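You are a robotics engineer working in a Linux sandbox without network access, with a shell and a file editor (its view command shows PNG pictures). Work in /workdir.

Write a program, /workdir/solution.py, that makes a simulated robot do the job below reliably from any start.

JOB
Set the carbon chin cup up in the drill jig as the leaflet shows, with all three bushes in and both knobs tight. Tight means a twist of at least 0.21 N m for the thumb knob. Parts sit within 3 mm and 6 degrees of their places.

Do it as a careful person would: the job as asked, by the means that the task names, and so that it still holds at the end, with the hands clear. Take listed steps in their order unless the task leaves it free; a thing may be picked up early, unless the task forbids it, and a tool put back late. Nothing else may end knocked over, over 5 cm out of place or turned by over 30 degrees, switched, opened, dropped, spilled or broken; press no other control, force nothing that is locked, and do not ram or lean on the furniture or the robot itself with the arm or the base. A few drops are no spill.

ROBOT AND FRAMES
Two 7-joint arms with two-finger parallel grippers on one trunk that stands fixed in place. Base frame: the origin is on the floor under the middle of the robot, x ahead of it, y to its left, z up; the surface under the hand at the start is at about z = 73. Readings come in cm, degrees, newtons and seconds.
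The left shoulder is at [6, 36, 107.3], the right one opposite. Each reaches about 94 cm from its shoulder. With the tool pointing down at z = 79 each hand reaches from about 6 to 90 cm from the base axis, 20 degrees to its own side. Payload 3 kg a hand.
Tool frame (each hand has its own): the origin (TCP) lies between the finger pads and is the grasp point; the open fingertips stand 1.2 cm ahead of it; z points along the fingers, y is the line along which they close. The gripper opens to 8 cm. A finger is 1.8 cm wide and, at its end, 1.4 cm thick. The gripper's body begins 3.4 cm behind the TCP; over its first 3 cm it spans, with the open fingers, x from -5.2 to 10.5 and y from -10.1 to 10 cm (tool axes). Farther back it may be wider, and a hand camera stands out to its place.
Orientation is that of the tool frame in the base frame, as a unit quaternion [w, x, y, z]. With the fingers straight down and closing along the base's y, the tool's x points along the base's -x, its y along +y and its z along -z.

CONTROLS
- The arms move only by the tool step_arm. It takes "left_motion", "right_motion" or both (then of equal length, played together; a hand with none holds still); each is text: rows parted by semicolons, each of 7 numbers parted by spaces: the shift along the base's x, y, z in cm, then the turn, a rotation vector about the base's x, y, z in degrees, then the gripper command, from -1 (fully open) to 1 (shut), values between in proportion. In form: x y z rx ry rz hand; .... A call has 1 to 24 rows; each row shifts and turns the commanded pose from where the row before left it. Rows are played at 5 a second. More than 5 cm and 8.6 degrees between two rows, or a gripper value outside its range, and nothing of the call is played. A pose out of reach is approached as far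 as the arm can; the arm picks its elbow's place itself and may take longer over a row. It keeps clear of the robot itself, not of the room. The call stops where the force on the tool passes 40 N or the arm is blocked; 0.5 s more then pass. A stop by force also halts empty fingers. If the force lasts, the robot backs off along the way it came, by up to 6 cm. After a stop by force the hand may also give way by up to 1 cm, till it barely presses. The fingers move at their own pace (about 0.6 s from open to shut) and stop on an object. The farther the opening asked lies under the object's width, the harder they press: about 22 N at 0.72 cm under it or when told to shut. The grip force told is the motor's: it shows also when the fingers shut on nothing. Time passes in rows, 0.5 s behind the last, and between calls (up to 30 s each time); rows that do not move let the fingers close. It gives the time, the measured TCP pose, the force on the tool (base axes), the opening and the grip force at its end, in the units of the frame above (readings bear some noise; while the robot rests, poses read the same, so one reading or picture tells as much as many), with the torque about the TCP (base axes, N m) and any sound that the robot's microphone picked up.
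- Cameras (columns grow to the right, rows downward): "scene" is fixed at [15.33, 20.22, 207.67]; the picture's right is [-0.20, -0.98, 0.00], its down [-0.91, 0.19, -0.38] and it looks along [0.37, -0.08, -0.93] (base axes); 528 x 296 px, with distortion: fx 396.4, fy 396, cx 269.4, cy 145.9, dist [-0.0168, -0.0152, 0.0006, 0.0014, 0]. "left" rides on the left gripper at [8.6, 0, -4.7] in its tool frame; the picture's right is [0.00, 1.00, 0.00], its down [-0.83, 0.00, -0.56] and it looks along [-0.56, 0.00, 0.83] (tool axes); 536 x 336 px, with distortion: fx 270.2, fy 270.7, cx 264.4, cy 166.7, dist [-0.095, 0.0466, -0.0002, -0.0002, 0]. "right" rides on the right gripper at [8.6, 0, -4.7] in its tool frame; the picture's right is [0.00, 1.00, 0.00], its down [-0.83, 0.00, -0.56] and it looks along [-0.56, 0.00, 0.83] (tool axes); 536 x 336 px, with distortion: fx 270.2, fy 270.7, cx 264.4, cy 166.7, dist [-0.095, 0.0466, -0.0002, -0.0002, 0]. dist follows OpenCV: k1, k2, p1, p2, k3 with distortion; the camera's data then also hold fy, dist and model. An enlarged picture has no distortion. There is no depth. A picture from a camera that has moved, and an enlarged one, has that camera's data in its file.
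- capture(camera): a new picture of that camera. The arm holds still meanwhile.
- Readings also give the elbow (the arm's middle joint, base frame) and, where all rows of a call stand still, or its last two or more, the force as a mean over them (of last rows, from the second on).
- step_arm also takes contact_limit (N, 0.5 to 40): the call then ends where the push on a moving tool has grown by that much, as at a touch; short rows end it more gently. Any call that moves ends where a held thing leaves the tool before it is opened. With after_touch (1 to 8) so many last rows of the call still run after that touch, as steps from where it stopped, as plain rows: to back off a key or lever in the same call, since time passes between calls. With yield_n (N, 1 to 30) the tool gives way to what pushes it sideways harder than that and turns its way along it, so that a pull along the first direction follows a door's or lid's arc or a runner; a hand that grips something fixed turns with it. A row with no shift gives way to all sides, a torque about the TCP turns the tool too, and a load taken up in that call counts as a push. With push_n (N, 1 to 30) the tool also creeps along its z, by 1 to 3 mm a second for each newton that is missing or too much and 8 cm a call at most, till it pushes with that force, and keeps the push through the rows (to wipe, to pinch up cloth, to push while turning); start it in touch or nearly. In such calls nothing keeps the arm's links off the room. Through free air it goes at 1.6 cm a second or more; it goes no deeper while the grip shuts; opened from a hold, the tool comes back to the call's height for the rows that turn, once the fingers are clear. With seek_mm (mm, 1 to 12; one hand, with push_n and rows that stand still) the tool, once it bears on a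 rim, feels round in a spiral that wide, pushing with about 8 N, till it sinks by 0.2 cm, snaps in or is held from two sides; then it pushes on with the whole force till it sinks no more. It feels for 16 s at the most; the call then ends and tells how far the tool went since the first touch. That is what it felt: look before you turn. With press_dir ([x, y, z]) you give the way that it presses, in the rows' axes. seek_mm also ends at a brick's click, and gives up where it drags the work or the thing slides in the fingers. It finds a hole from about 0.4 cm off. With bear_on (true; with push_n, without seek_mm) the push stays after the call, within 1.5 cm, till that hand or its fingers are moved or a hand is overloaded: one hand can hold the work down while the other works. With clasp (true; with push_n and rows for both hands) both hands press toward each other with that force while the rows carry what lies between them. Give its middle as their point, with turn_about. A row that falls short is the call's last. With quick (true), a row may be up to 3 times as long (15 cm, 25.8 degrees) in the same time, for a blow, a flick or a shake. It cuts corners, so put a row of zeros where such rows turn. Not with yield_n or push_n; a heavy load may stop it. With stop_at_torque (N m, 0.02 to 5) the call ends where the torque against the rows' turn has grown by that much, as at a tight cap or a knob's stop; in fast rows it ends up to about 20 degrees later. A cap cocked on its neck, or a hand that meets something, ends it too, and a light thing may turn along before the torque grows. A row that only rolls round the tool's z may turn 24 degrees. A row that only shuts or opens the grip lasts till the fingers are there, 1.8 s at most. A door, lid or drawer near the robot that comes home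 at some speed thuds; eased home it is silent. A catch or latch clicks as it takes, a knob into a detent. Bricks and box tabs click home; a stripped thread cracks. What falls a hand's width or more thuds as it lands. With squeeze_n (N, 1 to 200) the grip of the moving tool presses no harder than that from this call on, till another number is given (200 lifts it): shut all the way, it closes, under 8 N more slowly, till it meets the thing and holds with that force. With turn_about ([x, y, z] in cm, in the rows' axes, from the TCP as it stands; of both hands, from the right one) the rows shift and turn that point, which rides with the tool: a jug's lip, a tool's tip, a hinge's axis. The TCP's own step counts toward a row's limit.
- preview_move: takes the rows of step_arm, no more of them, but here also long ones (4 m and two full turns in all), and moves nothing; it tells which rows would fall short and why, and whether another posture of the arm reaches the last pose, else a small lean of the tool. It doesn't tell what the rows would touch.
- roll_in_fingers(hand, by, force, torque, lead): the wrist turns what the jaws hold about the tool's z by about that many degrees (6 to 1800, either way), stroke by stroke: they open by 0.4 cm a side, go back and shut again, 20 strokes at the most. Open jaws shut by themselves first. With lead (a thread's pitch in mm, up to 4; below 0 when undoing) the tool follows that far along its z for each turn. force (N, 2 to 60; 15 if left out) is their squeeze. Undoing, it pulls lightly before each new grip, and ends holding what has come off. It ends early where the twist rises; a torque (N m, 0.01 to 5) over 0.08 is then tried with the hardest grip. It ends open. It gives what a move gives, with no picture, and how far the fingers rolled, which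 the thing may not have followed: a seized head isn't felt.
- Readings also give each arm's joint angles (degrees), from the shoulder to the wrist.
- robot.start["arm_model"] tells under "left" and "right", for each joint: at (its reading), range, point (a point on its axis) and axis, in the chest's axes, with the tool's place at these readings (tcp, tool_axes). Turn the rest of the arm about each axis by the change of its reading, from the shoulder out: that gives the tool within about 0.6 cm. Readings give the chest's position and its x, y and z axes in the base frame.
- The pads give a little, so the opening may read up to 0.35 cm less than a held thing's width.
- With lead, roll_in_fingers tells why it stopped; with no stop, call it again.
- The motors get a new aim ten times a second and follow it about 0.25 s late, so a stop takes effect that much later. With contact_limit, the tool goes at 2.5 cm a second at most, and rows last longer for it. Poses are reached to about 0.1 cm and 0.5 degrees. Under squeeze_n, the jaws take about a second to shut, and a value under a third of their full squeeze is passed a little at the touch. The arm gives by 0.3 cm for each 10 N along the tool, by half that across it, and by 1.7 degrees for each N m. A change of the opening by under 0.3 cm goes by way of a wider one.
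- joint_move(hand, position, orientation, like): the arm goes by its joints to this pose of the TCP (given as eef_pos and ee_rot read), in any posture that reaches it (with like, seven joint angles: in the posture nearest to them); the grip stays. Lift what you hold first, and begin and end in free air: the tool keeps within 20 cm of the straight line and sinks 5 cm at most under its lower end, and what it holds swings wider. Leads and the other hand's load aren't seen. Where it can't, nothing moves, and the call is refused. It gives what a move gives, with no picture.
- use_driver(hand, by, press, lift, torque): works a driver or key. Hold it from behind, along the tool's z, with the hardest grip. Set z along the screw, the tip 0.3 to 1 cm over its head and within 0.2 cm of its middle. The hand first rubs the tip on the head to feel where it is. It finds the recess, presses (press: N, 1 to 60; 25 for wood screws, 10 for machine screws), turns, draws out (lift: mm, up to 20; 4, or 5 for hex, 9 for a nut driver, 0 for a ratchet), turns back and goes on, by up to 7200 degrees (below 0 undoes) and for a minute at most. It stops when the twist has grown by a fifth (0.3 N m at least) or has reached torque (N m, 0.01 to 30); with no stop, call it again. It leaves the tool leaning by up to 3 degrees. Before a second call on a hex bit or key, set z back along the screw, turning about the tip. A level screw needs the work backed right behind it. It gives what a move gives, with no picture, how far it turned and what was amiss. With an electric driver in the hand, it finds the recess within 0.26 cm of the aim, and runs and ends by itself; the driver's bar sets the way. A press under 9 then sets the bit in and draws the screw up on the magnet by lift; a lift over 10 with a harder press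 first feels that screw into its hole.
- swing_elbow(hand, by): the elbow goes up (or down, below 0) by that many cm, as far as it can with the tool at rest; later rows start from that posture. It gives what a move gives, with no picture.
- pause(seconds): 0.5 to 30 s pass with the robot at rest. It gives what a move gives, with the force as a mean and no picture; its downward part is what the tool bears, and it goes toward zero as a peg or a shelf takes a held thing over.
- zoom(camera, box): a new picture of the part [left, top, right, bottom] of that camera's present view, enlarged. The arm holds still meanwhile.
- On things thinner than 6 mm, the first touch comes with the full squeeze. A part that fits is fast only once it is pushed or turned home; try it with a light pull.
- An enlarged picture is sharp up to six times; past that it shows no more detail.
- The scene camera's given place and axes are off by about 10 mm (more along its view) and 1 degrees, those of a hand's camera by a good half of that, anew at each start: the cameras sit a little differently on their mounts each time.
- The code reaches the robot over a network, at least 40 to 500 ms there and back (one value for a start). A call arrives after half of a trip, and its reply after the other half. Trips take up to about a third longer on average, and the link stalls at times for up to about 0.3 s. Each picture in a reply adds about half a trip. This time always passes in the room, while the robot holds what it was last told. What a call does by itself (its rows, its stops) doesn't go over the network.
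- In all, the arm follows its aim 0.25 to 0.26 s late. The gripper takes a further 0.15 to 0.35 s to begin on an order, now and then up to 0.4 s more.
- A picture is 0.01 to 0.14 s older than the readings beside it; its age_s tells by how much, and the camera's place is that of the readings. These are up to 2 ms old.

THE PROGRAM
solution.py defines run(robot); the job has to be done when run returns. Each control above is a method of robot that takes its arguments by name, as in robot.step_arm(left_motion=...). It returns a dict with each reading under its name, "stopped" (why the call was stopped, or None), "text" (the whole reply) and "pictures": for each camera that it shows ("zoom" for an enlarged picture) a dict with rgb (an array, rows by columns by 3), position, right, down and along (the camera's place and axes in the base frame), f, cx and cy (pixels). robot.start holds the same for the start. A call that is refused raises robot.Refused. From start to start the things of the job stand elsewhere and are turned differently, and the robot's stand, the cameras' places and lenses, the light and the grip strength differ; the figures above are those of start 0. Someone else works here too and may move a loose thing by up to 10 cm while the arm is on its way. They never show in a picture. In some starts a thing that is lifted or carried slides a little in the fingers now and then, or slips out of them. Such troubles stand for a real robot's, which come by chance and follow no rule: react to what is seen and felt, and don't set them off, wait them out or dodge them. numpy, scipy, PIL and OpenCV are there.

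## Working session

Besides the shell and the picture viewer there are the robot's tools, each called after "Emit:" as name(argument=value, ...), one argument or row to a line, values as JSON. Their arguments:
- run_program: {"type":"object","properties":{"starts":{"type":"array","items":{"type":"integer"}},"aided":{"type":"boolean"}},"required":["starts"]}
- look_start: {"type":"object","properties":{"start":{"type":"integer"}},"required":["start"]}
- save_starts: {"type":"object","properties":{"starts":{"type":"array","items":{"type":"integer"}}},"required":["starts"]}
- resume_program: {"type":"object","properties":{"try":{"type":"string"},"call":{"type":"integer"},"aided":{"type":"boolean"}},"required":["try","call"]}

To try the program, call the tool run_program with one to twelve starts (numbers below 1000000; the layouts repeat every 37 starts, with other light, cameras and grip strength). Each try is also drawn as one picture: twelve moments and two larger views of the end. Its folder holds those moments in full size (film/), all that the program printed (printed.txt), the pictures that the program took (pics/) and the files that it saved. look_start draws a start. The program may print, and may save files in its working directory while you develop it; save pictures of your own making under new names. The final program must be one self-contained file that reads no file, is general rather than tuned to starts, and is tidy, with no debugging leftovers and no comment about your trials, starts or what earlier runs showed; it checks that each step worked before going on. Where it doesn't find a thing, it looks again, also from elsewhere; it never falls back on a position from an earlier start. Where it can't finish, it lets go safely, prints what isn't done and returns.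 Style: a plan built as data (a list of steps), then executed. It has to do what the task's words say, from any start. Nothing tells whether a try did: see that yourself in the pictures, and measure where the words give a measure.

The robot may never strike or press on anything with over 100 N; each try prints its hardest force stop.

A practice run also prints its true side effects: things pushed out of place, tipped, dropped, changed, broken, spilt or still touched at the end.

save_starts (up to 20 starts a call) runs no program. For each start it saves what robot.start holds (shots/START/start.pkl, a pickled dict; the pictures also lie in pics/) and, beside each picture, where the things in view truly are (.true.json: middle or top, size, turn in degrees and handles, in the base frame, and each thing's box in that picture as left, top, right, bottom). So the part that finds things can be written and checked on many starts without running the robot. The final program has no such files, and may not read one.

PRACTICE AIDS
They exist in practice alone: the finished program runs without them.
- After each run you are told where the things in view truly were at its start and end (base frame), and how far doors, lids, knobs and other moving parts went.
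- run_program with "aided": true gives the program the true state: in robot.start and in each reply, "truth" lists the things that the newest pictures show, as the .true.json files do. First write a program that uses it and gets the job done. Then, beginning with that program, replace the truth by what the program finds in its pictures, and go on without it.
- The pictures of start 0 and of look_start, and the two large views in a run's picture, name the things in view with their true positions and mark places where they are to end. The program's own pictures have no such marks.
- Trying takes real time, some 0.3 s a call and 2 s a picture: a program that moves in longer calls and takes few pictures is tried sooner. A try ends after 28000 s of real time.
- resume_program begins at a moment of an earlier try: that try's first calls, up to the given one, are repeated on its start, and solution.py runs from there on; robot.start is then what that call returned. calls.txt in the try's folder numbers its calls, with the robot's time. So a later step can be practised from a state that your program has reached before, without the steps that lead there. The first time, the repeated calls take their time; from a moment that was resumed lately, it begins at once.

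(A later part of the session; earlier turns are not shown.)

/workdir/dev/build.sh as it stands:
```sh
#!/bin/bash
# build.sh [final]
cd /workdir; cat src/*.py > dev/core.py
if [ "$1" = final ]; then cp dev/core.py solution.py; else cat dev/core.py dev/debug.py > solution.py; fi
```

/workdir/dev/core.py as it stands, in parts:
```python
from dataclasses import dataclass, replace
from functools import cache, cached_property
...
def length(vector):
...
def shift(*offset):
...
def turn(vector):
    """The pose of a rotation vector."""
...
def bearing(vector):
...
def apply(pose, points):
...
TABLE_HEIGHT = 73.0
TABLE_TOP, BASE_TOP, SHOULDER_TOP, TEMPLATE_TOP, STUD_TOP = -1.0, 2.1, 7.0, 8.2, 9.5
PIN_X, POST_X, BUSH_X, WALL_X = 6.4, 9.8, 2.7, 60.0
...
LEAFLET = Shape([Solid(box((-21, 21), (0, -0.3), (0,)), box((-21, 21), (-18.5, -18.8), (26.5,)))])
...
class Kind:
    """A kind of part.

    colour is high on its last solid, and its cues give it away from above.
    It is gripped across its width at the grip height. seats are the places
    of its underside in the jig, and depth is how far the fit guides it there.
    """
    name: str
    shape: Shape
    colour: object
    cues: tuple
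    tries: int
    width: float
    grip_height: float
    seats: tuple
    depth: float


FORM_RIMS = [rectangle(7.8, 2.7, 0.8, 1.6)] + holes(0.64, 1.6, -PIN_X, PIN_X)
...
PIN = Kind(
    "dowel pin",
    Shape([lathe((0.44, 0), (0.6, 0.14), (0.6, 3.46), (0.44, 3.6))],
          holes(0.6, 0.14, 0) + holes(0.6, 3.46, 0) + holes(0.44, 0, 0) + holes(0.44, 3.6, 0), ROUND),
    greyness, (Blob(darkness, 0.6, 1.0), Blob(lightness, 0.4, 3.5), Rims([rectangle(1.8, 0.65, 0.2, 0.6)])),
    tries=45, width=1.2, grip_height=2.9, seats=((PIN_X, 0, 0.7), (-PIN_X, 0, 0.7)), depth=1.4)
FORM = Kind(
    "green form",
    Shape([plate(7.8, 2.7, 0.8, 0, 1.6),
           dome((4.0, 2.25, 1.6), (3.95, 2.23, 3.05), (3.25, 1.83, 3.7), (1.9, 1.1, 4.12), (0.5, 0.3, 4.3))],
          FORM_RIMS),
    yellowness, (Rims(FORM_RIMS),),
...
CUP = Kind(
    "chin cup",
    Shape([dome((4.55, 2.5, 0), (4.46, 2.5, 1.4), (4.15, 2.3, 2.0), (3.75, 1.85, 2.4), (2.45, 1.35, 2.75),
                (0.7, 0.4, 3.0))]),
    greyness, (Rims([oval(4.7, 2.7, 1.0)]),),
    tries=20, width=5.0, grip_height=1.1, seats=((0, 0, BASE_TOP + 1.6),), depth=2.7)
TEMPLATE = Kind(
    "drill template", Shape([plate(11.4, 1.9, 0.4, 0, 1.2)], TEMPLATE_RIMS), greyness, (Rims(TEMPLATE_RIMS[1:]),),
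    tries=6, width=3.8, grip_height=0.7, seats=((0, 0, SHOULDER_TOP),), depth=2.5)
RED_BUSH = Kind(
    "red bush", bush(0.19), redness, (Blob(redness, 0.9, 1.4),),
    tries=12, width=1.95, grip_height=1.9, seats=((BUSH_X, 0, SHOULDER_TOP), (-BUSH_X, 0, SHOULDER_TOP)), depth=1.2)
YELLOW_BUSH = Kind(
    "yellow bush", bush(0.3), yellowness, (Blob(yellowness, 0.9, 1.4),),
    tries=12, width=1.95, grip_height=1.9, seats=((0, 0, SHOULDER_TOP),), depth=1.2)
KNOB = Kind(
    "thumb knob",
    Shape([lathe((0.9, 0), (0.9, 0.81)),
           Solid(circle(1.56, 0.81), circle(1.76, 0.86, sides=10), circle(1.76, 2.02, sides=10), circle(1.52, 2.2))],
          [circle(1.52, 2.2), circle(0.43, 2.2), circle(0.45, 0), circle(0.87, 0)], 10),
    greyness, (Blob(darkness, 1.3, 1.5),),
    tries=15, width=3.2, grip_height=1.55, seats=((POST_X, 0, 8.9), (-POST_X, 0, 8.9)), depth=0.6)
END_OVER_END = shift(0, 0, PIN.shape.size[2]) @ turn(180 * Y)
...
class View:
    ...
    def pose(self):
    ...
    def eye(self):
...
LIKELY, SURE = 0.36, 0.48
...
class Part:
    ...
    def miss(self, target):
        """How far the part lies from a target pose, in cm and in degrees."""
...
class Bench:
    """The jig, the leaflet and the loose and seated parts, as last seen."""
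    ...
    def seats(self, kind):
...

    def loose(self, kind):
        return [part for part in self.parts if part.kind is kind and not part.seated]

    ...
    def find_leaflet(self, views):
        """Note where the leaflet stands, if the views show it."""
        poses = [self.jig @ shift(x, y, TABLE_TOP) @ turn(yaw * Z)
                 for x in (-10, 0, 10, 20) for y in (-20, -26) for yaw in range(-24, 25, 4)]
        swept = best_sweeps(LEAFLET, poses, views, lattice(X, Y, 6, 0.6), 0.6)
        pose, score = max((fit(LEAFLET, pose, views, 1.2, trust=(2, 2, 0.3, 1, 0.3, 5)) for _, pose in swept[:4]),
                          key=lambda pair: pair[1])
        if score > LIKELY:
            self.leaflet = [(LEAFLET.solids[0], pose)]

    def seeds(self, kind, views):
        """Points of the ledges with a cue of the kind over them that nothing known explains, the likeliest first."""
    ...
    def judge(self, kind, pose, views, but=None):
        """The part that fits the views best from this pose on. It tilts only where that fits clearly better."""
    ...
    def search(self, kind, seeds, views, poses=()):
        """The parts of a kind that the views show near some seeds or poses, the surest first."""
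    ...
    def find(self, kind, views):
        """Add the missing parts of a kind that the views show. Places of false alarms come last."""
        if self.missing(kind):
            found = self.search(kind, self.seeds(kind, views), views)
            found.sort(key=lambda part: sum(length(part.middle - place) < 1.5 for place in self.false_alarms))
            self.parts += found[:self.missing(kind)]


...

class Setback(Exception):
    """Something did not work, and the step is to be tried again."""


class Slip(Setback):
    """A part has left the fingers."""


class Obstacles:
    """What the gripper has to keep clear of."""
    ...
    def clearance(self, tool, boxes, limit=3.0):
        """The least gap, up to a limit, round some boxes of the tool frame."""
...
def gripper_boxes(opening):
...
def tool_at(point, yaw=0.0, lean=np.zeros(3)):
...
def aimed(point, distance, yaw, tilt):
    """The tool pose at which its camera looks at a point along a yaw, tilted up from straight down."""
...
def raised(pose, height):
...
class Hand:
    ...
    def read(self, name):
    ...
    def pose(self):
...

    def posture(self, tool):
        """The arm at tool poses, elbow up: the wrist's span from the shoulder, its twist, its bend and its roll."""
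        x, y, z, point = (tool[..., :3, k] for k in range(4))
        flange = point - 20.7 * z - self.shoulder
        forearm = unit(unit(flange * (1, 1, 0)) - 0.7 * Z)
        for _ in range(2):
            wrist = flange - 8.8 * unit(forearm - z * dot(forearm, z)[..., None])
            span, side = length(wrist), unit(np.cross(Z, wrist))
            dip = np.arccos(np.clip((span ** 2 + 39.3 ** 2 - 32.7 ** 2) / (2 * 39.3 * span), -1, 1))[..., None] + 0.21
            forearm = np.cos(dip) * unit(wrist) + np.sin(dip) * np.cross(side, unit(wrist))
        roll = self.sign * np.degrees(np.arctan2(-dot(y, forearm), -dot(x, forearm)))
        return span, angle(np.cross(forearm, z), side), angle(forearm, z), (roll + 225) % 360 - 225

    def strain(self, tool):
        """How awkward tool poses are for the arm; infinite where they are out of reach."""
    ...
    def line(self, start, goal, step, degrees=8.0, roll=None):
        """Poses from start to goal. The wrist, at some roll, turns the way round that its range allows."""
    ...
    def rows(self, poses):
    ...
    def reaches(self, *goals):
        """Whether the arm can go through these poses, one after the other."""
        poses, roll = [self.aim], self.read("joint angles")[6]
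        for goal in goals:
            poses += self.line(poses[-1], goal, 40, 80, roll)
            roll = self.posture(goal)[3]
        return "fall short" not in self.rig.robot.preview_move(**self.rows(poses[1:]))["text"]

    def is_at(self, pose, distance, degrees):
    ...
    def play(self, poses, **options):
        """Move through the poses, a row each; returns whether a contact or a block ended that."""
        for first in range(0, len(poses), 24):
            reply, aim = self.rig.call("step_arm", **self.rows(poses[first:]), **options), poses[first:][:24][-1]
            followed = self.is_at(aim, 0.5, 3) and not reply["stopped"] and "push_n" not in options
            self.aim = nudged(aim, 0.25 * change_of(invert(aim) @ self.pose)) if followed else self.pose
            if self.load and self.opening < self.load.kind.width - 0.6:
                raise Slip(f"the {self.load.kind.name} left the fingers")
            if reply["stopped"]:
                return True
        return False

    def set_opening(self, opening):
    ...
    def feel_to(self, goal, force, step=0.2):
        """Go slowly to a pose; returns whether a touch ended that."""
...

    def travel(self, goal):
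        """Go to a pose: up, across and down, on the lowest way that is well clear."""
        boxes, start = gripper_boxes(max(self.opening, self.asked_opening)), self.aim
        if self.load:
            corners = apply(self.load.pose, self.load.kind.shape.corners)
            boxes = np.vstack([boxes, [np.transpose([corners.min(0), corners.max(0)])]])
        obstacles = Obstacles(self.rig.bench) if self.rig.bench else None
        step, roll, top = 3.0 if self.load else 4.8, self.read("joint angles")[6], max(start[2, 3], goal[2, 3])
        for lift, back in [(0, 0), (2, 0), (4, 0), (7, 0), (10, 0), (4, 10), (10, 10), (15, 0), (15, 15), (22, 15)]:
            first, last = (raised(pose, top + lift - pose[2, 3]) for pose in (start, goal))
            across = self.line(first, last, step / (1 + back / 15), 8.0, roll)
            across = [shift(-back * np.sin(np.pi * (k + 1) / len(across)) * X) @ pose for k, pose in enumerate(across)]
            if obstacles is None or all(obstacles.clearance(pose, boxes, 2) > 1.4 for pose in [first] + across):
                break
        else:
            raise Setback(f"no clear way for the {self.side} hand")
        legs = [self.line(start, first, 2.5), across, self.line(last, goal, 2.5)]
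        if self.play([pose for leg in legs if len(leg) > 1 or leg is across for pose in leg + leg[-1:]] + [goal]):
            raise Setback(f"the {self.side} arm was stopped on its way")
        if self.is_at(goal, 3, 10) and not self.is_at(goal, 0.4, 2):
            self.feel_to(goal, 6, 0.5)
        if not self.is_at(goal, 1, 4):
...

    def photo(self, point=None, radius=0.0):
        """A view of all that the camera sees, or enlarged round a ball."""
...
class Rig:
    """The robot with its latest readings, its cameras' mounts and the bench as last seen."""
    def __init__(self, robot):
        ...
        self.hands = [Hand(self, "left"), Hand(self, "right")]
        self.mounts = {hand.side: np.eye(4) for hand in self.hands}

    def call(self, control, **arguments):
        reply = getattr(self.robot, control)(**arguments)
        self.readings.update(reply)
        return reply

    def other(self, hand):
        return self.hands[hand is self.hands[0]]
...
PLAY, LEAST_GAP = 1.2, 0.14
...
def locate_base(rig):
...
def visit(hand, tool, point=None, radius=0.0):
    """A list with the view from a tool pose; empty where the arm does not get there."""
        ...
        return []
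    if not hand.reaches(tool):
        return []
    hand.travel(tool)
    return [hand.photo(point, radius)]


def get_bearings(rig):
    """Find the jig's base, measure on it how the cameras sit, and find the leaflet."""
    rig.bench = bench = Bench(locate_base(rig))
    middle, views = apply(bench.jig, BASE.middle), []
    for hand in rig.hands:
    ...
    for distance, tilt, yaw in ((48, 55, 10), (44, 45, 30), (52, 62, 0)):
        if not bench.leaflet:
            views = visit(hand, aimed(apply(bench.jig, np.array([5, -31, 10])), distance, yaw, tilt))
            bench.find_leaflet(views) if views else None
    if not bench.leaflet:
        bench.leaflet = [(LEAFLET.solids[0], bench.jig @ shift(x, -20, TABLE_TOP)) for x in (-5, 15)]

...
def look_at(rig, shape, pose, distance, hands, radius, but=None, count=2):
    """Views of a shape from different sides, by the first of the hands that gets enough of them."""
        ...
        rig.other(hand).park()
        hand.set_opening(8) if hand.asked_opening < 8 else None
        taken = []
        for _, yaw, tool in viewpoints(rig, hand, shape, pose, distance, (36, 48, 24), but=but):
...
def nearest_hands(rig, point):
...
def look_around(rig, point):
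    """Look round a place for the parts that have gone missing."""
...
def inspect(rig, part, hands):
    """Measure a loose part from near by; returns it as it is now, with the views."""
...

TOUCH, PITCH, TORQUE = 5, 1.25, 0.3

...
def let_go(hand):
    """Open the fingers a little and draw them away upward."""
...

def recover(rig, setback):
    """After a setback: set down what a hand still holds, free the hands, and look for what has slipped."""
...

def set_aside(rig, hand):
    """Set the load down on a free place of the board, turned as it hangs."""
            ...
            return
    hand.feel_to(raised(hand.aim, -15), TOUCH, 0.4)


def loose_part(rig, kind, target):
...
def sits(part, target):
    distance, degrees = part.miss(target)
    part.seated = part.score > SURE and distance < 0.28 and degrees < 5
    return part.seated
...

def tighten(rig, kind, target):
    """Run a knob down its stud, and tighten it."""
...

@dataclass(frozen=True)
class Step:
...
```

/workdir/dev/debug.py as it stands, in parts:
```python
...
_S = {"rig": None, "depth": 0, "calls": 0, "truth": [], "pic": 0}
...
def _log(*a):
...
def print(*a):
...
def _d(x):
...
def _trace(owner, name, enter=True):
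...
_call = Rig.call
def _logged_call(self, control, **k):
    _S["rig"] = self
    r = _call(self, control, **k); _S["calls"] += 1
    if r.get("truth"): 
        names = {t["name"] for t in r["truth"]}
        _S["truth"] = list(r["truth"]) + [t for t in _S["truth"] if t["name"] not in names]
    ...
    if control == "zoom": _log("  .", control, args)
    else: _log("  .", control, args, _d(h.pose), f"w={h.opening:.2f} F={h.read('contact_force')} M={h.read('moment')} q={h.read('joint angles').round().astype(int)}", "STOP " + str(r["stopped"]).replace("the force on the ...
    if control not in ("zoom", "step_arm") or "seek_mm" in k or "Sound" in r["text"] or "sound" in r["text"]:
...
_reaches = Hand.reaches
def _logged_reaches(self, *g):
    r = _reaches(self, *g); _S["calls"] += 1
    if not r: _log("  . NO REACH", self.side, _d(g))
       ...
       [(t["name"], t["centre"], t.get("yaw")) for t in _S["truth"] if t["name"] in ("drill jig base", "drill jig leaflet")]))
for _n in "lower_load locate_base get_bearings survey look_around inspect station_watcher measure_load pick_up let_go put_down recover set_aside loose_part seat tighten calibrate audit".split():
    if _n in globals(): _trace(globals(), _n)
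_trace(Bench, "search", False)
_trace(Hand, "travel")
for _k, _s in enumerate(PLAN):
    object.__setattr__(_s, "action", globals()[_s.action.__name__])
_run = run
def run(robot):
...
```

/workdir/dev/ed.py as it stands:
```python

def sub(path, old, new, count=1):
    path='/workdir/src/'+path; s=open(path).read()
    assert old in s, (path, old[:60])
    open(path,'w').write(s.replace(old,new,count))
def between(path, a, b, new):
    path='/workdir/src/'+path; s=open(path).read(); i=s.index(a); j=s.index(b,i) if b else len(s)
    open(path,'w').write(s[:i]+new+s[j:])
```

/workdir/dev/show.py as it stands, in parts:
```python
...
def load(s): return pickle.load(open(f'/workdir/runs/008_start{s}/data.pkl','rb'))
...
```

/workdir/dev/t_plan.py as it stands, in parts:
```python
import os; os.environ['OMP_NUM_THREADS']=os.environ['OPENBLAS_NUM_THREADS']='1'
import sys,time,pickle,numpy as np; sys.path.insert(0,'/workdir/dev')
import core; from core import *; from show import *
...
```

```bash
cd /workdir; cat src/30_vision.py src/15_cues.py
```

```text
# ---------------------------------------------------------------------------
# Fitting shapes to the edges in pictures
# ---------------------------------------------------------------------------

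def sample(image, uv):
    """The image's values at an array of pixel places; zero outside."""
    grid = uv.reshape(-1, uv.shape[-2], 2).astype(np.float32)
    values = cv2.remap(image, grid, None, cv2.INTER_LINEAR)
    return values.reshape(uv.shape[:-1] + image.shape[2:]).astype(np.float32)


def in_sight(eye, points, bodies):
    """Which points no (solid, pose) pair hides from the eye."""
    seen, rays = np.ones(len(points), bool), unit(points - eye)
    for solid, pose in bodies:
        towards = apply(pose, solid.middle) - eye
        near = seen & (towards @ towards - (rays @ towards) ** 2 < solid.radius ** 2)
        if near.any():
            back = invert(pose)
            seen[near] = ~solid.hides(apply(back, points[near]), apply(back, eye))
    return seen


class View:
    """An undistorted picture from a hand's camera.

    mounts holds, for each camera, how it truly sits against its given place.
    blockers are the (solid, pose) pairs of the grippers that stand in the picture.
    """

    def __init__(self, picture, camera, mounts, blockers=()):
        self.rgb, self.camera, self.mounts, self.blockers = picture["rgb"], camera, mounts, list(blockers)
        self.f, self.centre = picture["f"], np.array([picture["cx"], picture["cy"]])
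        self.given = shift(picture["position"])
        self.given[:3, :3] = Rotation.from_matrix(
            np.stack([picture["right"], picture["down"], picture["along"]], 1)).as_matrix()
        self.fields = {}

    @property
    def pose(self):
        return self.given @ self.mounts[self.camera]

    @property
    def eye(self):
        return self.pose[:3, 3]

    def pixels(self, local):
        return self.centre + self.f * local[..., :2] / np.maximum(local[..., 2:], 0.5)

    def project(self, points):
        return self.pixels(apply(invert(self.pose), points))

    def scale(self, point):
        """Pixels to a cm at the point."""
        return self.f / max(apply(invert(self.pose), point)[2], 0.5)

    def shows(self, uv, border=3):
        rows, columns = self.rgb.shape[:2]
        u, v = uv[..., 0], uv[..., 1]
        return (u > border) & (u < columns - 1 - border) & (v > border) & (v < rows - 1 - border)

    def sees(self, points, others=()):
        """Which points lie in the picture, and behind neither the blockers nor other (solid, pose) pairs."""
        seen = self.shows(self.project(points))
        seen[seen] = in_sight(self.eye, points[seen], self.blockers + list(others))
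        return seen

    def uncovered(self, others=()):
        """A mask of the pixels that neither the blockers nor other (solid, pose) pairs cover."""
        mask = np.ones(self.rgb.shape[:2], np.uint8)
        for solid, pose in self.blockers + list(others):
            local = apply(invert(self.pose) @ pose, solid.skin)
            uv = self.pixels(local[local[:, 2] > 1])
            if len(uv) > 2:
                cv2.fillConvexPoly(mask, cv2.convexHull(uv.astype(np.int32)), 0)
        return mask

    def edges(self, uv, blur):
        """The edge field at some pixels. Past a blur of two, sharp edges are widened and soft shading stays out."""
        blur = 2 ** (max(round(np.log2(blur) * 2), 0) / 2)
        if blur not in self.fields:
            field = edge_field(self.rgb, min(blur, 2))
            if blur > 2:
                steepness = length(field)[..., None]
                field = cv2.GaussianBlur(field * steepness / (steepness ** 2 + 2), (0, 0), 0.6 * blur) * blur
            self.fields[blur] = (200 * field).astype(np.int16)
        return sample(self.fields[blur], uv) / 200


def outline(shape, pose, view, spacing, others=()):
    """The shape's edges that the view shows: points in its own frame, their pixels and their normals."""
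    to_camera = invert(view.pose) @ pose
    eye = invert(to_camera)[:3, 3]
    loops = [solid.corners[cv2.convexHull(view.pixels(apply(to_camera, solid.corners)).astype(np.float32),
                                          returnPoints=False)[:, 0]] for solid in shape.solids] + shape.rims
    points, ahead = along_loops(loops, spacing)
    seen = view.sees(apply(pose, points), others)
    for solid in shape.solids:
        seen[seen] = ~solid.hides(points[seen], eye)
    uv, next_uv = (view.pixels(apply(to_camera, points[seen] + step * ahead[seen])) for step in (0, 0.01))
    return points[seen], uv, unit(next_uv - uv)[:, ::-1] * (1, -1)


def nearest_edges(view, uv, normal, reach):
    """How far along each normal the best edge lies, in pixels, and how clear it is (0 to 1)."""
    blur = np.clip(reach / 6, 1, 2)
    steps = np.arange(-int(reach / blur) - 2, int(reach / blur) + 3) * blur
    field = view.edges(uv[:, None] + steps[:, None] * normal[:, None], blur)
    steepness = length(field)
    left, here, right = steepness[:, :-2], steepness[:, 1:-1], steepness[:, 2:]
    offset = steps[1:-1] + blur * np.clip((right - left) / (2 * np.maximum(2 * here - left - right, 1e-6)), -1, 1)
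    parallel = np.clip(np.einsum("nsk,nk->ns", field[:, 1:-1], doubled(normal)) / (here + 1e-6), 0, 1) ** 2
    clear = ((here >= left) & (here > right)) * parallel * here ** 2 / (here ** 2 + 1)
    best = np.argmax(clear * here ** 0.3 * np.exp(-1.5 * (offset / reach) ** 2), 1)
    rows = np.arange(len(uv))
    return offset[rows, best], clear[rows, best]


class Match:
    """A shape's outline paired with the nearest edges, within a reach, in one view."""

    def __init__(self, shape, pose, view, reach, others=()):
        self.view = view
        self.points, uv, self.normal = outline(shape, pose, view, max(0.1, shape.radius / 40), others)
        scale = view.scale(apply(pose, self.points.mean(0) if len(uv) else shape.middle))
        reach = max(reach * scale, 2.5)
        miss, clear = nearest_edges(view, uv, self.normal, reach) if len(uv) else np.zeros((2, 0))
        spread = np.hypot(0.5, (0.016 + 0.003 * shape.radius) * scale)
        self.edge = uv + miss[:, None] * self.normal
        self.weight = np.sqrt(clear) / (1 + (miss / (0.35 * reach)) ** 2) / (3 * spread)
        self.agreement = clear * np.exp(-0.5 * (miss / (2 * spread)) ** 2)

    def equations(self, pose):
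        """Weighted misses at a pose, with their slopes for a change of that pose and of the camera's mount."""
        to_camera = invert(self.view.pose) @ pose
        local = apply(to_camera, self.points)
        miss = ((self.edge - self.view.pixels(local)) * self.normal).sum(1)
        pull = np.column_stack([self.normal, -(self.normal * local[:, :2]).sum(1) / local[:, 2]])
        pull *= self.view.f / local[:, 2:] * self.weight[:, None]
        own = pull @ to_camera[:3, :3]
        return (miss * self.weight, np.hstack([own, np.radians(np.cross(self.points, own))]),
                -np.hstack([pull, np.radians(np.cross(local, pull))]))


def share(matches):
    """The share of the outline that the pictures bear out."""
    agreement = np.concatenate([match.agreement for match in matches])
    return agreement.sum() / max(len(agreement), 20)


def fit(shape, pose, views, reach=0.4, others=(), trust=(1, 1, 1, 12, 12, 12)):
    """Refine a pose on the views' edges; returns it with the share of its outline that they bear out.

    reach is how far off the pose may be, trust how well it is known along and about its own axes.
    """
    start, stiffness = pose, np.diag(1 / np.square(np.array(trust, float)))
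    finest = min(0.05 + 0.015 * shape.radius, reach)
    for size in [reach, *np.geomspace(reach, finest, int(np.log(reach / finest) / 0.35) + 2), finest]:
        matches = [Match(shape, pose, view, size, others) for view in views]
        misses, slopes, _ = (np.concatenate(part) for part in zip(*[match.equations(pose) for match in matches]))
        change = np.linalg.solve(slopes.T @ slopes + stiffness,
                                 slopes.T @ misses - stiffness @ change_of(invert(start) @ pose))
        change[5] *= not shape.round
        pose = nudged(pose, change)
    return pose, share(matches)


def sweep(shape, pose, views, offsets, grain, others=()):
    """Try the outline at some offsets, a grain apart; returns the best one's score and the pose there."""
    scores, count = np.zeros(len(offsets)), 8
    for view in views:
        points, _, normal = outline(shape, pose, view, max(0.3, shape.radius / 12), others)
        if len(points):
            back = invert(view.pose)
            uv = view.pixels(apply(back @ pose, points) + (offsets @ back[:3, :3].T)[:, None])
            field = view.edges(uv, grain * view.scale(apply(pose, shape.middle)))
            scores += (np.einsum("onk,nk->on", field, doubled(normal)) / np.hypot(length(field), 1.5)).sum(1)
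            count += len(points)
    return scores.max() / count, shift(offsets[np.argmax(scores)]) @ pose


def best_sweeps(shape, poses, views, offsets, grain, others=()):
    """(score, pose) of a sweep from each of the poses, the best first."""
    return sorted((sweep(shape, pose, views, offsets, grain, others) for pose in poses), key=lambda pair: -pair[0])


def calibrate(jig, views, mounts):
    """Fit the jig's level pose and the cameras' mounts together; the mounts are changed in place.

    Returns the pose with the share of its outline that each view bears out.
    """
    matches = []
    for view in views:
        right, down, along = view.pose[:3, :3].T
        depths = [shift(along * depth) @ jig for depth in range(-2, 3)]
        _, pose = best_sweeps(BASE, depths, [view], lattice(right, down, 3, 0.3), 0.3)[0]
        matches.append(Match(BASE, fit(BASE, pose, [view], 0.5, trust=(2, 2, 2, 3, 3, 3))[0], view, 0.1))
    typical = np.median([share([match]) for match in matches])
    matches = [match for match in matches if share([match]) >= 0.75 * typical]
    cameras = list(mounts)
    stiffness = np.diag(1 / np.square([5, 5, 5, 20] + [0.6, 0.6, 0.9, 1, 1, 1] * len(cameras)))
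    for reach in (None, None, 0.3, 0.2, 0.15, 0.1, 0.1):
        matrix = stiffness.copy()
        target = -stiffness @ np.concatenate([np.zeros(4)] + [change_of(mount) for mount in mounts.values()])
        matches = [Match(BASE, jig, view, reach) for view in views] if reach else matches
        for match in matches:
            misses, by_pose, by_mount = match.equations(jig)
            slopes = np.zeros((len(misses), len(target)))
            slopes[:, :4] = by_pose[:, [0, 1, 2, 5]]
            slopes[:, 4 + 6 * cameras.index(match.view.camera):][:, :6] = by_mount
            matrix += slopes.T @ slopes
            target += slopes.T @ misses
        change = np.linalg.solve(matrix, target)
        jig = jig @ shift(change[:3]) @ turn(change[3] * Z)
        for k, camera in enumerate(cameras):
            mounts[camera] = nudged(mounts[camera], change[4 + 6 * k:][:6])
    return jig, np.array([share([match]) for match in matches])


# ---------------------------------------------------------------------------
# Cues: what gives a part away in a picture laid flat on a level grid
# ---------------------------------------------------------------------------

CELL = 0.25


def redness(rgb):
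    return (rgb[..., 0] - rgb[..., 1:].max(-1)) / (rgb.mean(-1) + 20)


def yellowness(rgb):
    return (rgb[..., :2].min(-1) - rgb[..., 2]) / (rgb.mean(-1) + 20)


def blueness(rgb):
    return (rgb[..., 2] - rgb[..., 0]) / (rgb.mean(-1) + 20)


def greyness(rgb):
    return 0.6 - np.ptp(rgb, axis=-1) / (rgb.mean(-1) + 20)


def lightness(rgb):
    return np.log(rgb.mean(-1) + 10)


def darkness(rgb):
    return -lightness(rgb)


def edge_field(rgb, blur):
    """The colour edges at a blur in pixels, in units of a clear edge's steepness.

    The two channels are the steepness times the cosine and the sine of twice
    the edge's direction, so that light-to-dark and dark-to-light read alike.
    """
    image = cv2.GaussianBlur(rgb.astype(np.float32), (0, 0), 0.8 * blur)
    dx, dy = (cv2.Sobel(image, -1, *order, scale=1 / 8) for order in ((1, 0), (0, 1)))
    field = np.dstack([(dx * dx - dy * dy) @ np.ones(3, np.float32), (dx * dy) @ np.full(3, 2, np.float32)])
    steepness = np.sqrt(length(field)) + 1e-6
    light = cv2.blur(image[..., 1], (15, 15))
    clear = 2 * np.percentile(steepness[::3, ::3], 40) + (0.02 * light + 0.5) / blur
    return field / (steepness * clear)[..., None]


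def doubled(normal):
    return np.stack([normal[:, 0] ** 2 - normal[:, 1] ** 2, 2 * normal[:, 0] * normal[:, 1]], 1)


class Blob:
    """A spot that is high in some colour measure."""

    def __init__(self, colour, radius, height):
        self.colour, self.radius, self.height = colour, radius, height

    def feature(self, flat):
        radius = self.radius / CELL
        smooth = cv2.GaussianBlur(self.colour(flat.astype(np.float32)), (0, 0), 0.75 * radius)
        xx, yy, xy = (cv2.Sobel(smooth, -1, *order, scale=radius ** 2 / 4) for order in ((2, 0), (0, 2), (1, 1)))
        bulge = np.sqrt(np.maximum(-(xx + yy) / 2 - 0.7 * np.hypot((xx - yy) / 2, xy), 0))
        return (bulge + cv2.dilate(bulge, np.ones((5, 5), np.uint8)))[..., None]

    def strength(self, feature):
        return feature[..., 0]


class Rims:
    """Level loops of edges, turned any way."""

    def __init__(self, loops):
        self.points, self.ahead = along_loops(loops, CELL)
        self.radius, self.height = length(self.points[:, :2]).max(), self.points[0, 2]

    def feature(self, flat):
        field = edge_field(flat, 1.2)
        return field / np.hypot(length(field), 1.5)[..., None]

    def strength(self, feature):
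        half, best = int(self.radius / CELL) + 1, 0
        for yaw in np.linspace(0, 180, int(2.8 * self.radius) + 4, endpoint=False):
            columns, rows, _ = np.round(apply(turn(yaw * Z), self.points) / CELL).astype(int).T + half
            kernel = np.zeros((2 * half + 1, 2 * half + 1, 2), np.float32)
            kernel[rows, columns] = -doubled(apply(turn(yaw * Z), self.ahead)) / len(rows)
            best = np.maximum(best, sum(cv2.filter2D(feature[..., k], -1, kernel[..., k]) for k in (0, 1)))
        return best
```

```bash
cd /workdir; cp -r src dev/src_ctx3; cat > /tmp/ed1.py <<'EOF'
import sys; sys.path.insert(0,'/workdir/dev')
from ed import *
sub('10_geometry.py','from dataclasses import dataclass, replace','from collections import Counter\nfrom contextlib import suppress\nfrom dataclasses import dataclass, replace')
# ---- arms
between('50_arms.py','    def travel(self, goal):','    def photo(', '''    def ways(self, goal):
        """Ways to a pose in three legs: to some level, across, and to the pose. Those within reach come first."""
        start, roll, ranked = self.aim, self.read("joint angles")[6], []
        low, top = sorted((start[2, 3], goal[2, 3]))
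        reach = self.posture(np.array([start, goal]))[0].max(initial=69)
        for lift, back in DETOURS:
            level = max(top + lift, low, min(top, TABLE_HEIGHT + 15))
            first, last = (raised(pose, level - pose[2, 3]) for pose in (start, goal))
            across = self.line(first, last, (3.0 if self.load else 4.8) / (1 + back / 15), 8.0, roll)
            across = [shift(-back * np.sin(np.pi * (k + 1) / len(across)) * X) @ pose for k, pose in enumerate(across)]
            beyond = self.posture(np.array([first] + across))[0].max() - reach
            ranked.append((max(round(beyond), 0), [self.line(start, first, 2.5), across, self.line(last, goal, 2.5)]))
        return [legs for _, legs in sorted(ranked, key=lambda pair: pair[0])]

    def travel(self, goal):
        """Go to a pose, on the first way that is well clear."""
        boxes = gripper_boxes(max(self.opening, self.asked_opening))
        if self.load:
            corners = apply(self.load.pose, self.load.kind.shape.corners)
            boxes = np.vstack([boxes, [np.transpose([corners.min(0), corners.max(0)])]])
        obstacles = self.rig.bench and Obstacles(self.rig.bench)
        for legs in self.ways(goal):
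            if not obstacles or all(obstacles.clearance(pose, boxes, 2) > 1.4 for pose in legs[0][-1:] + legs[1]):
                break
        else:
            raise Setback(f"no clear way for the {self.side} hand")
        if self.play([pose for leg in legs if len(leg) > 1 or leg is legs[1] for pose in leg + leg[-1:]] + [goal]):
            raise Setback(f"the {self.side} arm was stopped on its way")
        if self.is_at(goal, 3, 10) and not self.is_at(goal, 0.4, 2):
            self.feel_to(goal, 6, 0.5)
        if not self.is_at(goal, 1, 4):
            raise Setback(f"the {self.side} arm fell short")

    def park(self):
        """Go aside, and unwind the shoulder if it has wound up."""
        home = tool_at([54, self.rig.bench.jig[1, 3] + 44 * self.sign, 100])
        if length(self.pose[:3, 3] - home[:3, 3]) > 2:
            self.travel(home)
        joints = self.read("joint angles")
        if abs(joints[2]) > 35 or abs(joints[4]) > 60:
            like = [joints[0] + joints[2], 0, 0, *joints[3:] * (1, 0, 1, 1)]
            with suppress(Setback):
                self.rig.call("joint_move", hand=self.side, position=list(self.read("eef_pos")),
                              orientation=list(self.read("ee_rot")), like=like)
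                self.aim = self.pose

''')
sub('50_arms.py','''class Setback(Exception):
    """Something did not work, and the step is to be tried again."""


class Slip(Setback):
    """A part has left the fingers."""
''','''# How much higher than its ends a way runs, and how far it bows toward the robot.
DETOURS = [(0, 0), (2, 0), (4, 0), (7, 0), (10, 0), (-5, 0), (-10, 0), (-15, 0),
           (0, 10), (4, 10), (10, 10), (15, 0), (15, 15), (22, 15)]


class Setback(Exception):
    """Something did not work, and the step is to be tried again."""
''')
sub('50_arms.py','''            if self.load and self.opening < self.load.kind.width - 0.6:
                raise Slip(f"the {self.load.kind.name} left the fingers")''','''            if self.load and not self.holds:
                raise Setback(f"the {self.load.kind.name} left the fingers")''')
sub('50_arms.py','''    def posture(self, tool):''','''    @property
    def holds(self):
        return self.load is not None and self.opening > self.load.kind.width - 0.6

    def posture(self, tool):''')
sub('50_arms.py','''        return "fall short" not in self.rig.robot.preview_move(**self.rows(poses[1:]))["text"]''','''        return "fall short" not in self.rig.call("preview_move", **self.rows(poses[1:]))["text"]''')
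sub('50_arms.py','''        reply = getattr(self.robot, control)(**arguments)
''','''        try:
            reply = getattr(self.robot, control)(**arguments)
        except self.robot.Refused as refusal:
            raise Setback(f"{control} was refused: {refusal}") from None
''')
# ---- kit
sub('20_kit.py','''    of its underside in the jig, and depth is how far the fit guides it there.''','''    of its underside in the jig, and depth is how far the fit guides it there.
    A threaded part is then screwed down by the length of its thread.''')
sub('20_kit.py','''    depth: float
''','''    depth: float
    thread: float = 0.0
''')
sub('20_kit.py','depth=0.6)','depth=0.6, thread=0.7)')
sub('20_kit.py','TABLE_TOP, BASE_TOP, SHOULDER_TOP, TEMPLATE_TOP, STUD_TOP = -1.0, 2.1, 7.0, 8.2, 9.5','TABLE_TOP, BASE_TOP, SHOULDER_TOP, STUD_TOP = -1.0, 2.1, 7.0, 9.5')
# ---- bench
sub('40_bench.py','''    def loose(self, kind):''','''    def occupant(self, kind, target):
        """The part that sits at a target, if any."""
        return next((part for part in self.parts
                     if part.kind is kind and part.seated and part.miss(target)[0] < 1.2), None)

    def loose(self, kind):''')
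sub('40_bench.py','''            found = self.search(kind, self.seeds(kind, views), views)
''','''            free = [seat for seat in self.seats(kind) if not self.occupant(kind, seat)]
            found = self.search(kind, self.seeds(kind, views), views, free)
            found = [part for part in found if all(length(part.middle - other.middle) > kind.width / 2
                                                   for other in self.parts if other.kind is kind)]
''')
# ---- skills
sub('70_skills.py','''    if not hand.reaches(tool):
        return []
    hand.travel(tool)
    return [hand.photo(point, radius)]
''','''    with suppress(Setback):
        if hand.reaches(tool):
            hand.travel(tool)
            return [hand.photo(point, radius)]
    return []
''')
sub('70_skills.py','''        if not bench.leaflet:
            views = visit(hand, aimed(apply(bench.jig, np.array([5, -31, 10])), distance, yaw, tilt))
            bench.find_leaflet(views) if views else None
    if not bench.leaflet:
        bench.leaflet =''','''        views = visit(hand, aimed(apply(bench.jig, np.array([5, -31, 10])), distance, yaw, tilt))
        if views and bench.find_leaflet(views):
            return
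    bench.leaflet =''')
sub('40_bench.py','''"""Note where the leaflet stands, if the views show it."""''','''"""Note where the leaflet stands; returns whether the views show it."""''')
sub('40_bench.py','''            self.leaflet = [(LEAFLET.solids[0], pose)]
''','''            self.leaflet = [(LEAFLET.solids[0], pose)]
        return score > LIKELY
''')
sub('70_skills.py','''        hand.set_opening(8) if hand.asked_opening < 8 else None
''','')
sub('70_skills.py','TOUCH, PITCH, TORQUE = 5, 1.25, 0.3','TOUCH = 5')
between('70_skills.py','def recover(','def set_aside(','''def recover(rig):
    """After a setback: set down what a hand still holds, free the hands, and look for what has got lost."""
    for hand in rig.hands:
        with suppress(Setback):
            if hand.holds:
                set_aside(rig, hand)
        with suppress(Setback):
            if hand.holds:
                hand.feel_to(raised(hand.aim, TABLE_HEIGHT - hand.aim[2, 3]), TOUCH, 0.4)
        lost, place = hand.load, hand.pose[:3, 3]
        if hand.asked_opening < 8:
            let_go(hand)
        if lost:
            look_around(rig, place)


''')
sub('70_skills.py','''            return
    hand.feel_to(raised(hand.aim, -15), TOUCH, 0.4)
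''','''            return
''')
sub('70_skills.py','''    distance, degrees = part.miss(target)
    part.seated''','''    """Note and return whether a part sits at its target, or farther down its thread."""
    distance, degrees = part.miss(raised(target, np.clip(part.pose[2, 3] - target[2, 3], -part.kind.thread, 0)))
    part.seated''')
between('70_skills.py','def tighten(',None,'''def review(rig):
    """Look over the jig from three sides, and check that the parts on its top still sit."""
    bench = rig.bench
    template, = bench.seats(TEMPLATE)
    views = look_at(rig, TEMPLATE.shape, template, 26, nearest_hands(rig, template[:3, 3]), 9, count=3,
                    but=bench.occupant(TEMPLATE, template))
    for kind in (TEMPLATE, RED_BUSH, YELLOW_BUSH, KNOB):
        for target in bench.seats(kind):
            part = bench.occupant(kind, target)
            if not sits(bench.judge(kind, part.pose, views, part), target):
                confirm(rig, kind, target)


# ---------------------------------------------------------------------------
# The knobs. The pitch is in mm, twists are in N m.
# ---------------------------------------------------------------------------

PITCH, TIGHT, FIRM = 1.25, 0.25, 0.33


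def straddle(rig, knob):
    """Bring open fingers down round a knob on its stud, with room to turn the wrist; returns the hand."""
    grip = apply(knob.pose, (KNOB.grip_height + 0.55) * Z)
    tools = [tool_at(grip, bearing(knob.pose[:3, 0]) + 36 * k) for k in range(10)]
    hand, tool = min(((hand, tool) for hand in rig.hands for tool in tools),
                     key=lambda pair: pair[0].strain(pair[1]) + abs(pair[0].posture(pair[1])[3] + 45) / 90)
    rig.other(hand).park()
    hand.travel(raised(tool, 4))
    hand.set_opening(KNOB.width + PLAY)
    if hand.feel_to(tool, TOUCH, 0.3):
        raise Setback("the fingers met something on their way to the knob")
    return hand


def run_down(rig, kind, target):
    """Spin a knob down its stud until it bears on the template."""
    knob, home = rig.bench.occupant(kind, target), target[2, 3] - kind.thread
    hand, degrees = straddle(rig, knob), 3600 * (knob.pose[2, 3] - home) / PITCH + 800
    while degrees > 30:
        reply = rig.call("roll_in_fingers", hand=hand.side, by=min(degrees, 1800), lead=PITCH, torque=TIGHT)
        hand.aim = hand.pose
        degrees = 0 if reply["stopped"] else degrees - max(reply["fingers rolled"], 100)
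    let_go(hand)
    if confirm(rig, kind, target).pose[2, 3] > home + 0.2:
        raise Setback("the knob is not down on the template")


def tighten(rig, kind, target):
    """Turn a knob on with the full grip, a little at a time, until the wrist feels a firm twist."""
    hand, twists = straddle(rig, rig.bench.occupant(kind, target)), []
    slack, most = hand.read("moment")[2], 0.0
    hand.set_opening(0)
    if abs(hand.opening - kind.width) > 0.5:
        raise Setback("the fingers missed the knob")
    while most < FIRM and len(twists) < 50:
        hand.play([hand.aim @ turn(Z)])
        twists.append(hand.read("moment")[2] - slack)
        most = max(most, sum(twists[-6:]) / 6)
    let_go(hand)
    if most < TIGHT:
        raise Setback(f"the knob took a twist of only {most:.2f} N m")
    print(f"the knob took a twist of {most:.2f} N m")


''')
sub('70_skills.py','''def review(rig):''','''def confirm(rig, kind, target):
    """Measure a seated part afresh, from near by; returns it."""
    part, _ = inspect(rig, rig.bench.occupant(kind, target), nearest_hands(rig, target[:3, 3]))
    if not sits(part, target):
        raise Setback(f"the {kind.name} does not sit in its place any more")
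    return part


def review(rig):''')
between('80_plan.py','@dataclass(frozen=True)',None,'''TRIES = 6


@dataclass(frozen=True)
class Step:
    """An action; most work on a part of some kind, at the first or the second of that kind's seats."""
    name: str
    action: object
    kind: Kind = None
    seat: int = 0

    def subject(self, rig):
        return (self.kind, rig.bench.seats(self.kind)[self.seat]) if self.kind else ()

    def is_undone(self, rig):
        return self.kind is not None and not rig.bench.occupant(*self.subject(rig))


PLAN = [
    Step("jig found", get_bearings),
    Step("left dowel pin into the base", seat, PIN),
    Step("right dowel pin into the base", seat, PIN, 1),
    Step("form over the pins", seat, FORM),
    Step("chin cup on the form", seat, CUP),
    Step("template on the posts", seat, TEMPLATE),
    Step("left red bush into the template", seat, RED_BUSH),
    Step("yellow bush into the template", seat, YELLOW_BUSH),
    Step("right red bush into the template", seat, RED_BUSH, 1),
    Step("left knob on its stud", seat, KNOB),
    Step("left knob run down", run_down, KNOB),
    Step("left knob tight", tighten, KNOB),
    Step("right knob on its stud", seat, KNOB, 1),
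    Step("right knob run down", run_down, KNOB, 1),
    Step("right knob tight", tighten, KNOB, 1),
    Step("whole jig checked", review),
]


def carry_out(rig, plan):
    """Take the steps in order; after a setback, again from the first that is undone. Returns those left."""
    left, setbacks = list(plan), Counter()
    while left and setbacks[left[0]] < TRIES:
        step = left[0]
        try:
            step.action(rig, *step.subject(rig))
            print(f"done: {left.pop(0).name}")
        except Setback as setback:
            print(f"{step.name}: {setback}")
            setbacks[step] += 1
            with suppress(Setback):
                recover(rig)
            left = [other for other in plan if other in left or other.is_undone(rig)]
    return left


def run(robot):
    rig = Rig(robot)
    left = carry_out(rig, PLAN)
    for hand in rig.hands if rig.bench else ():
        with suppress(Setback):
            hand.park()
    if left:
        print("not done: " + "; ".join(step.name for step in left))
''')
EOF
python3 /tmp/ed1.py && sed -i 's/calibrate audit"/calibrate review confirm run_down straddle"/' dev/debug.py && python3 - <<'EOF'
s=open('/workdir/dev/debug.py').read()
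s=s.replace('''    r = _call(self, control, **k); _S["calls"] += 1
''','''    r = _call(self, control, **k); _S["calls"] += 1
    if control == "preview_move": return r
''').replace('''r = _reaches(self, *g); _S["calls"] += 1''','''r = _reaches(self, *g)''')
s=s.replace('''_trace(Hand, "travel")''','''_trace(Hand, "travel")
_sits = sits
def sits(part, target):
    r = _sits(part, target); _log("  sits", r, _d(part), "miss=%.2f %.1f" % part.miss(target)); return r''')
s=s.replace('''f"w={h.opening:.2f} F=''','''f"w={h.opening:.2f} g={h.read('grasp_force'):.0f} F=''')
open('/workdir/dev/debug.py','w').write(s)
EOF
dev/build.sh; python3 -m pyflakes dev/core.py; python3 -c "import runpy; runpy.run_path('dev/core.py')"; grep -n "Slip" dev/core.py
```

```text
python3.13: No module named pyflakes
```

```bash
cd /workdir; grep -rh -A6 "preview" runs/00[1-7]*/printed.txt 2>/dev/null | head -20; grep -rhi "fall short\|would reach\|within reach" runs/*/printed.txt | cut -c1-400 | head -5
```

```text
{'stopped': None, 'text': 'left hand would fall short: row 1, 2 (row 1: the arm is stretched; short by 15.8 cm and 0.0 degrees; no clear posture reaches the last pose from here)', 'left hand would fall short': 'row 1, 2 (row 1: the arm is stretched; short by 15.8 cm and 0.0 degrees; no clear posture reaches the last pose from here)', 'pictures': {}}
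{'stopped': None, 'text': 'left hand would fall short: row 1, 2 (row 1: the arm is stretched; short by 15.6 cm and 0.0 degrees; no clear posture reaches the last pose from here)', 'left hand would fall short': 'row 1, 2 (row 1: the arm is stretched; short by 15.6 cm and 0.0 degrees; no clear posture reaches the last pose from here)', 'pictures': {}}
{'stopped': None, 'text': 'left hand would fall short: row 1, 2 (row 1: the arm is stretched; short by 15.8 cm and 0.0 degrees; no clear posture reaches the last pose from here)', 'left hand would fall short': 'row 1, 2 (row 1: the arm is stretched; short by 15.8 cm and 0.0 degrees; no clear posture reaches the last pose from here)', 'pictures': {}}
```

```bash
cd /workdir; python3 - <<'EOF'
import sys; sys.path.insert(0,'/workdir/dev')
from ed import *
sub('70_skills.py','''    rig.bench = bench = Bench(locate_base(rig))
''','''    rig.mounts.update({hand.side: np.eye(4) for hand in rig.hands})
    rig.bench = bench = Bench(locate_base(rig))
''')
sub('50_arms.py','''        self.mounts = {hand.side: np.eye(4) for hand in self.hands}
''','''        self.mounts = {}
''')
EOF
dev/build.sh; python3 -c "import runpy; runpy.run_path('dev/core.py')"
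```

```text
(no output)
```

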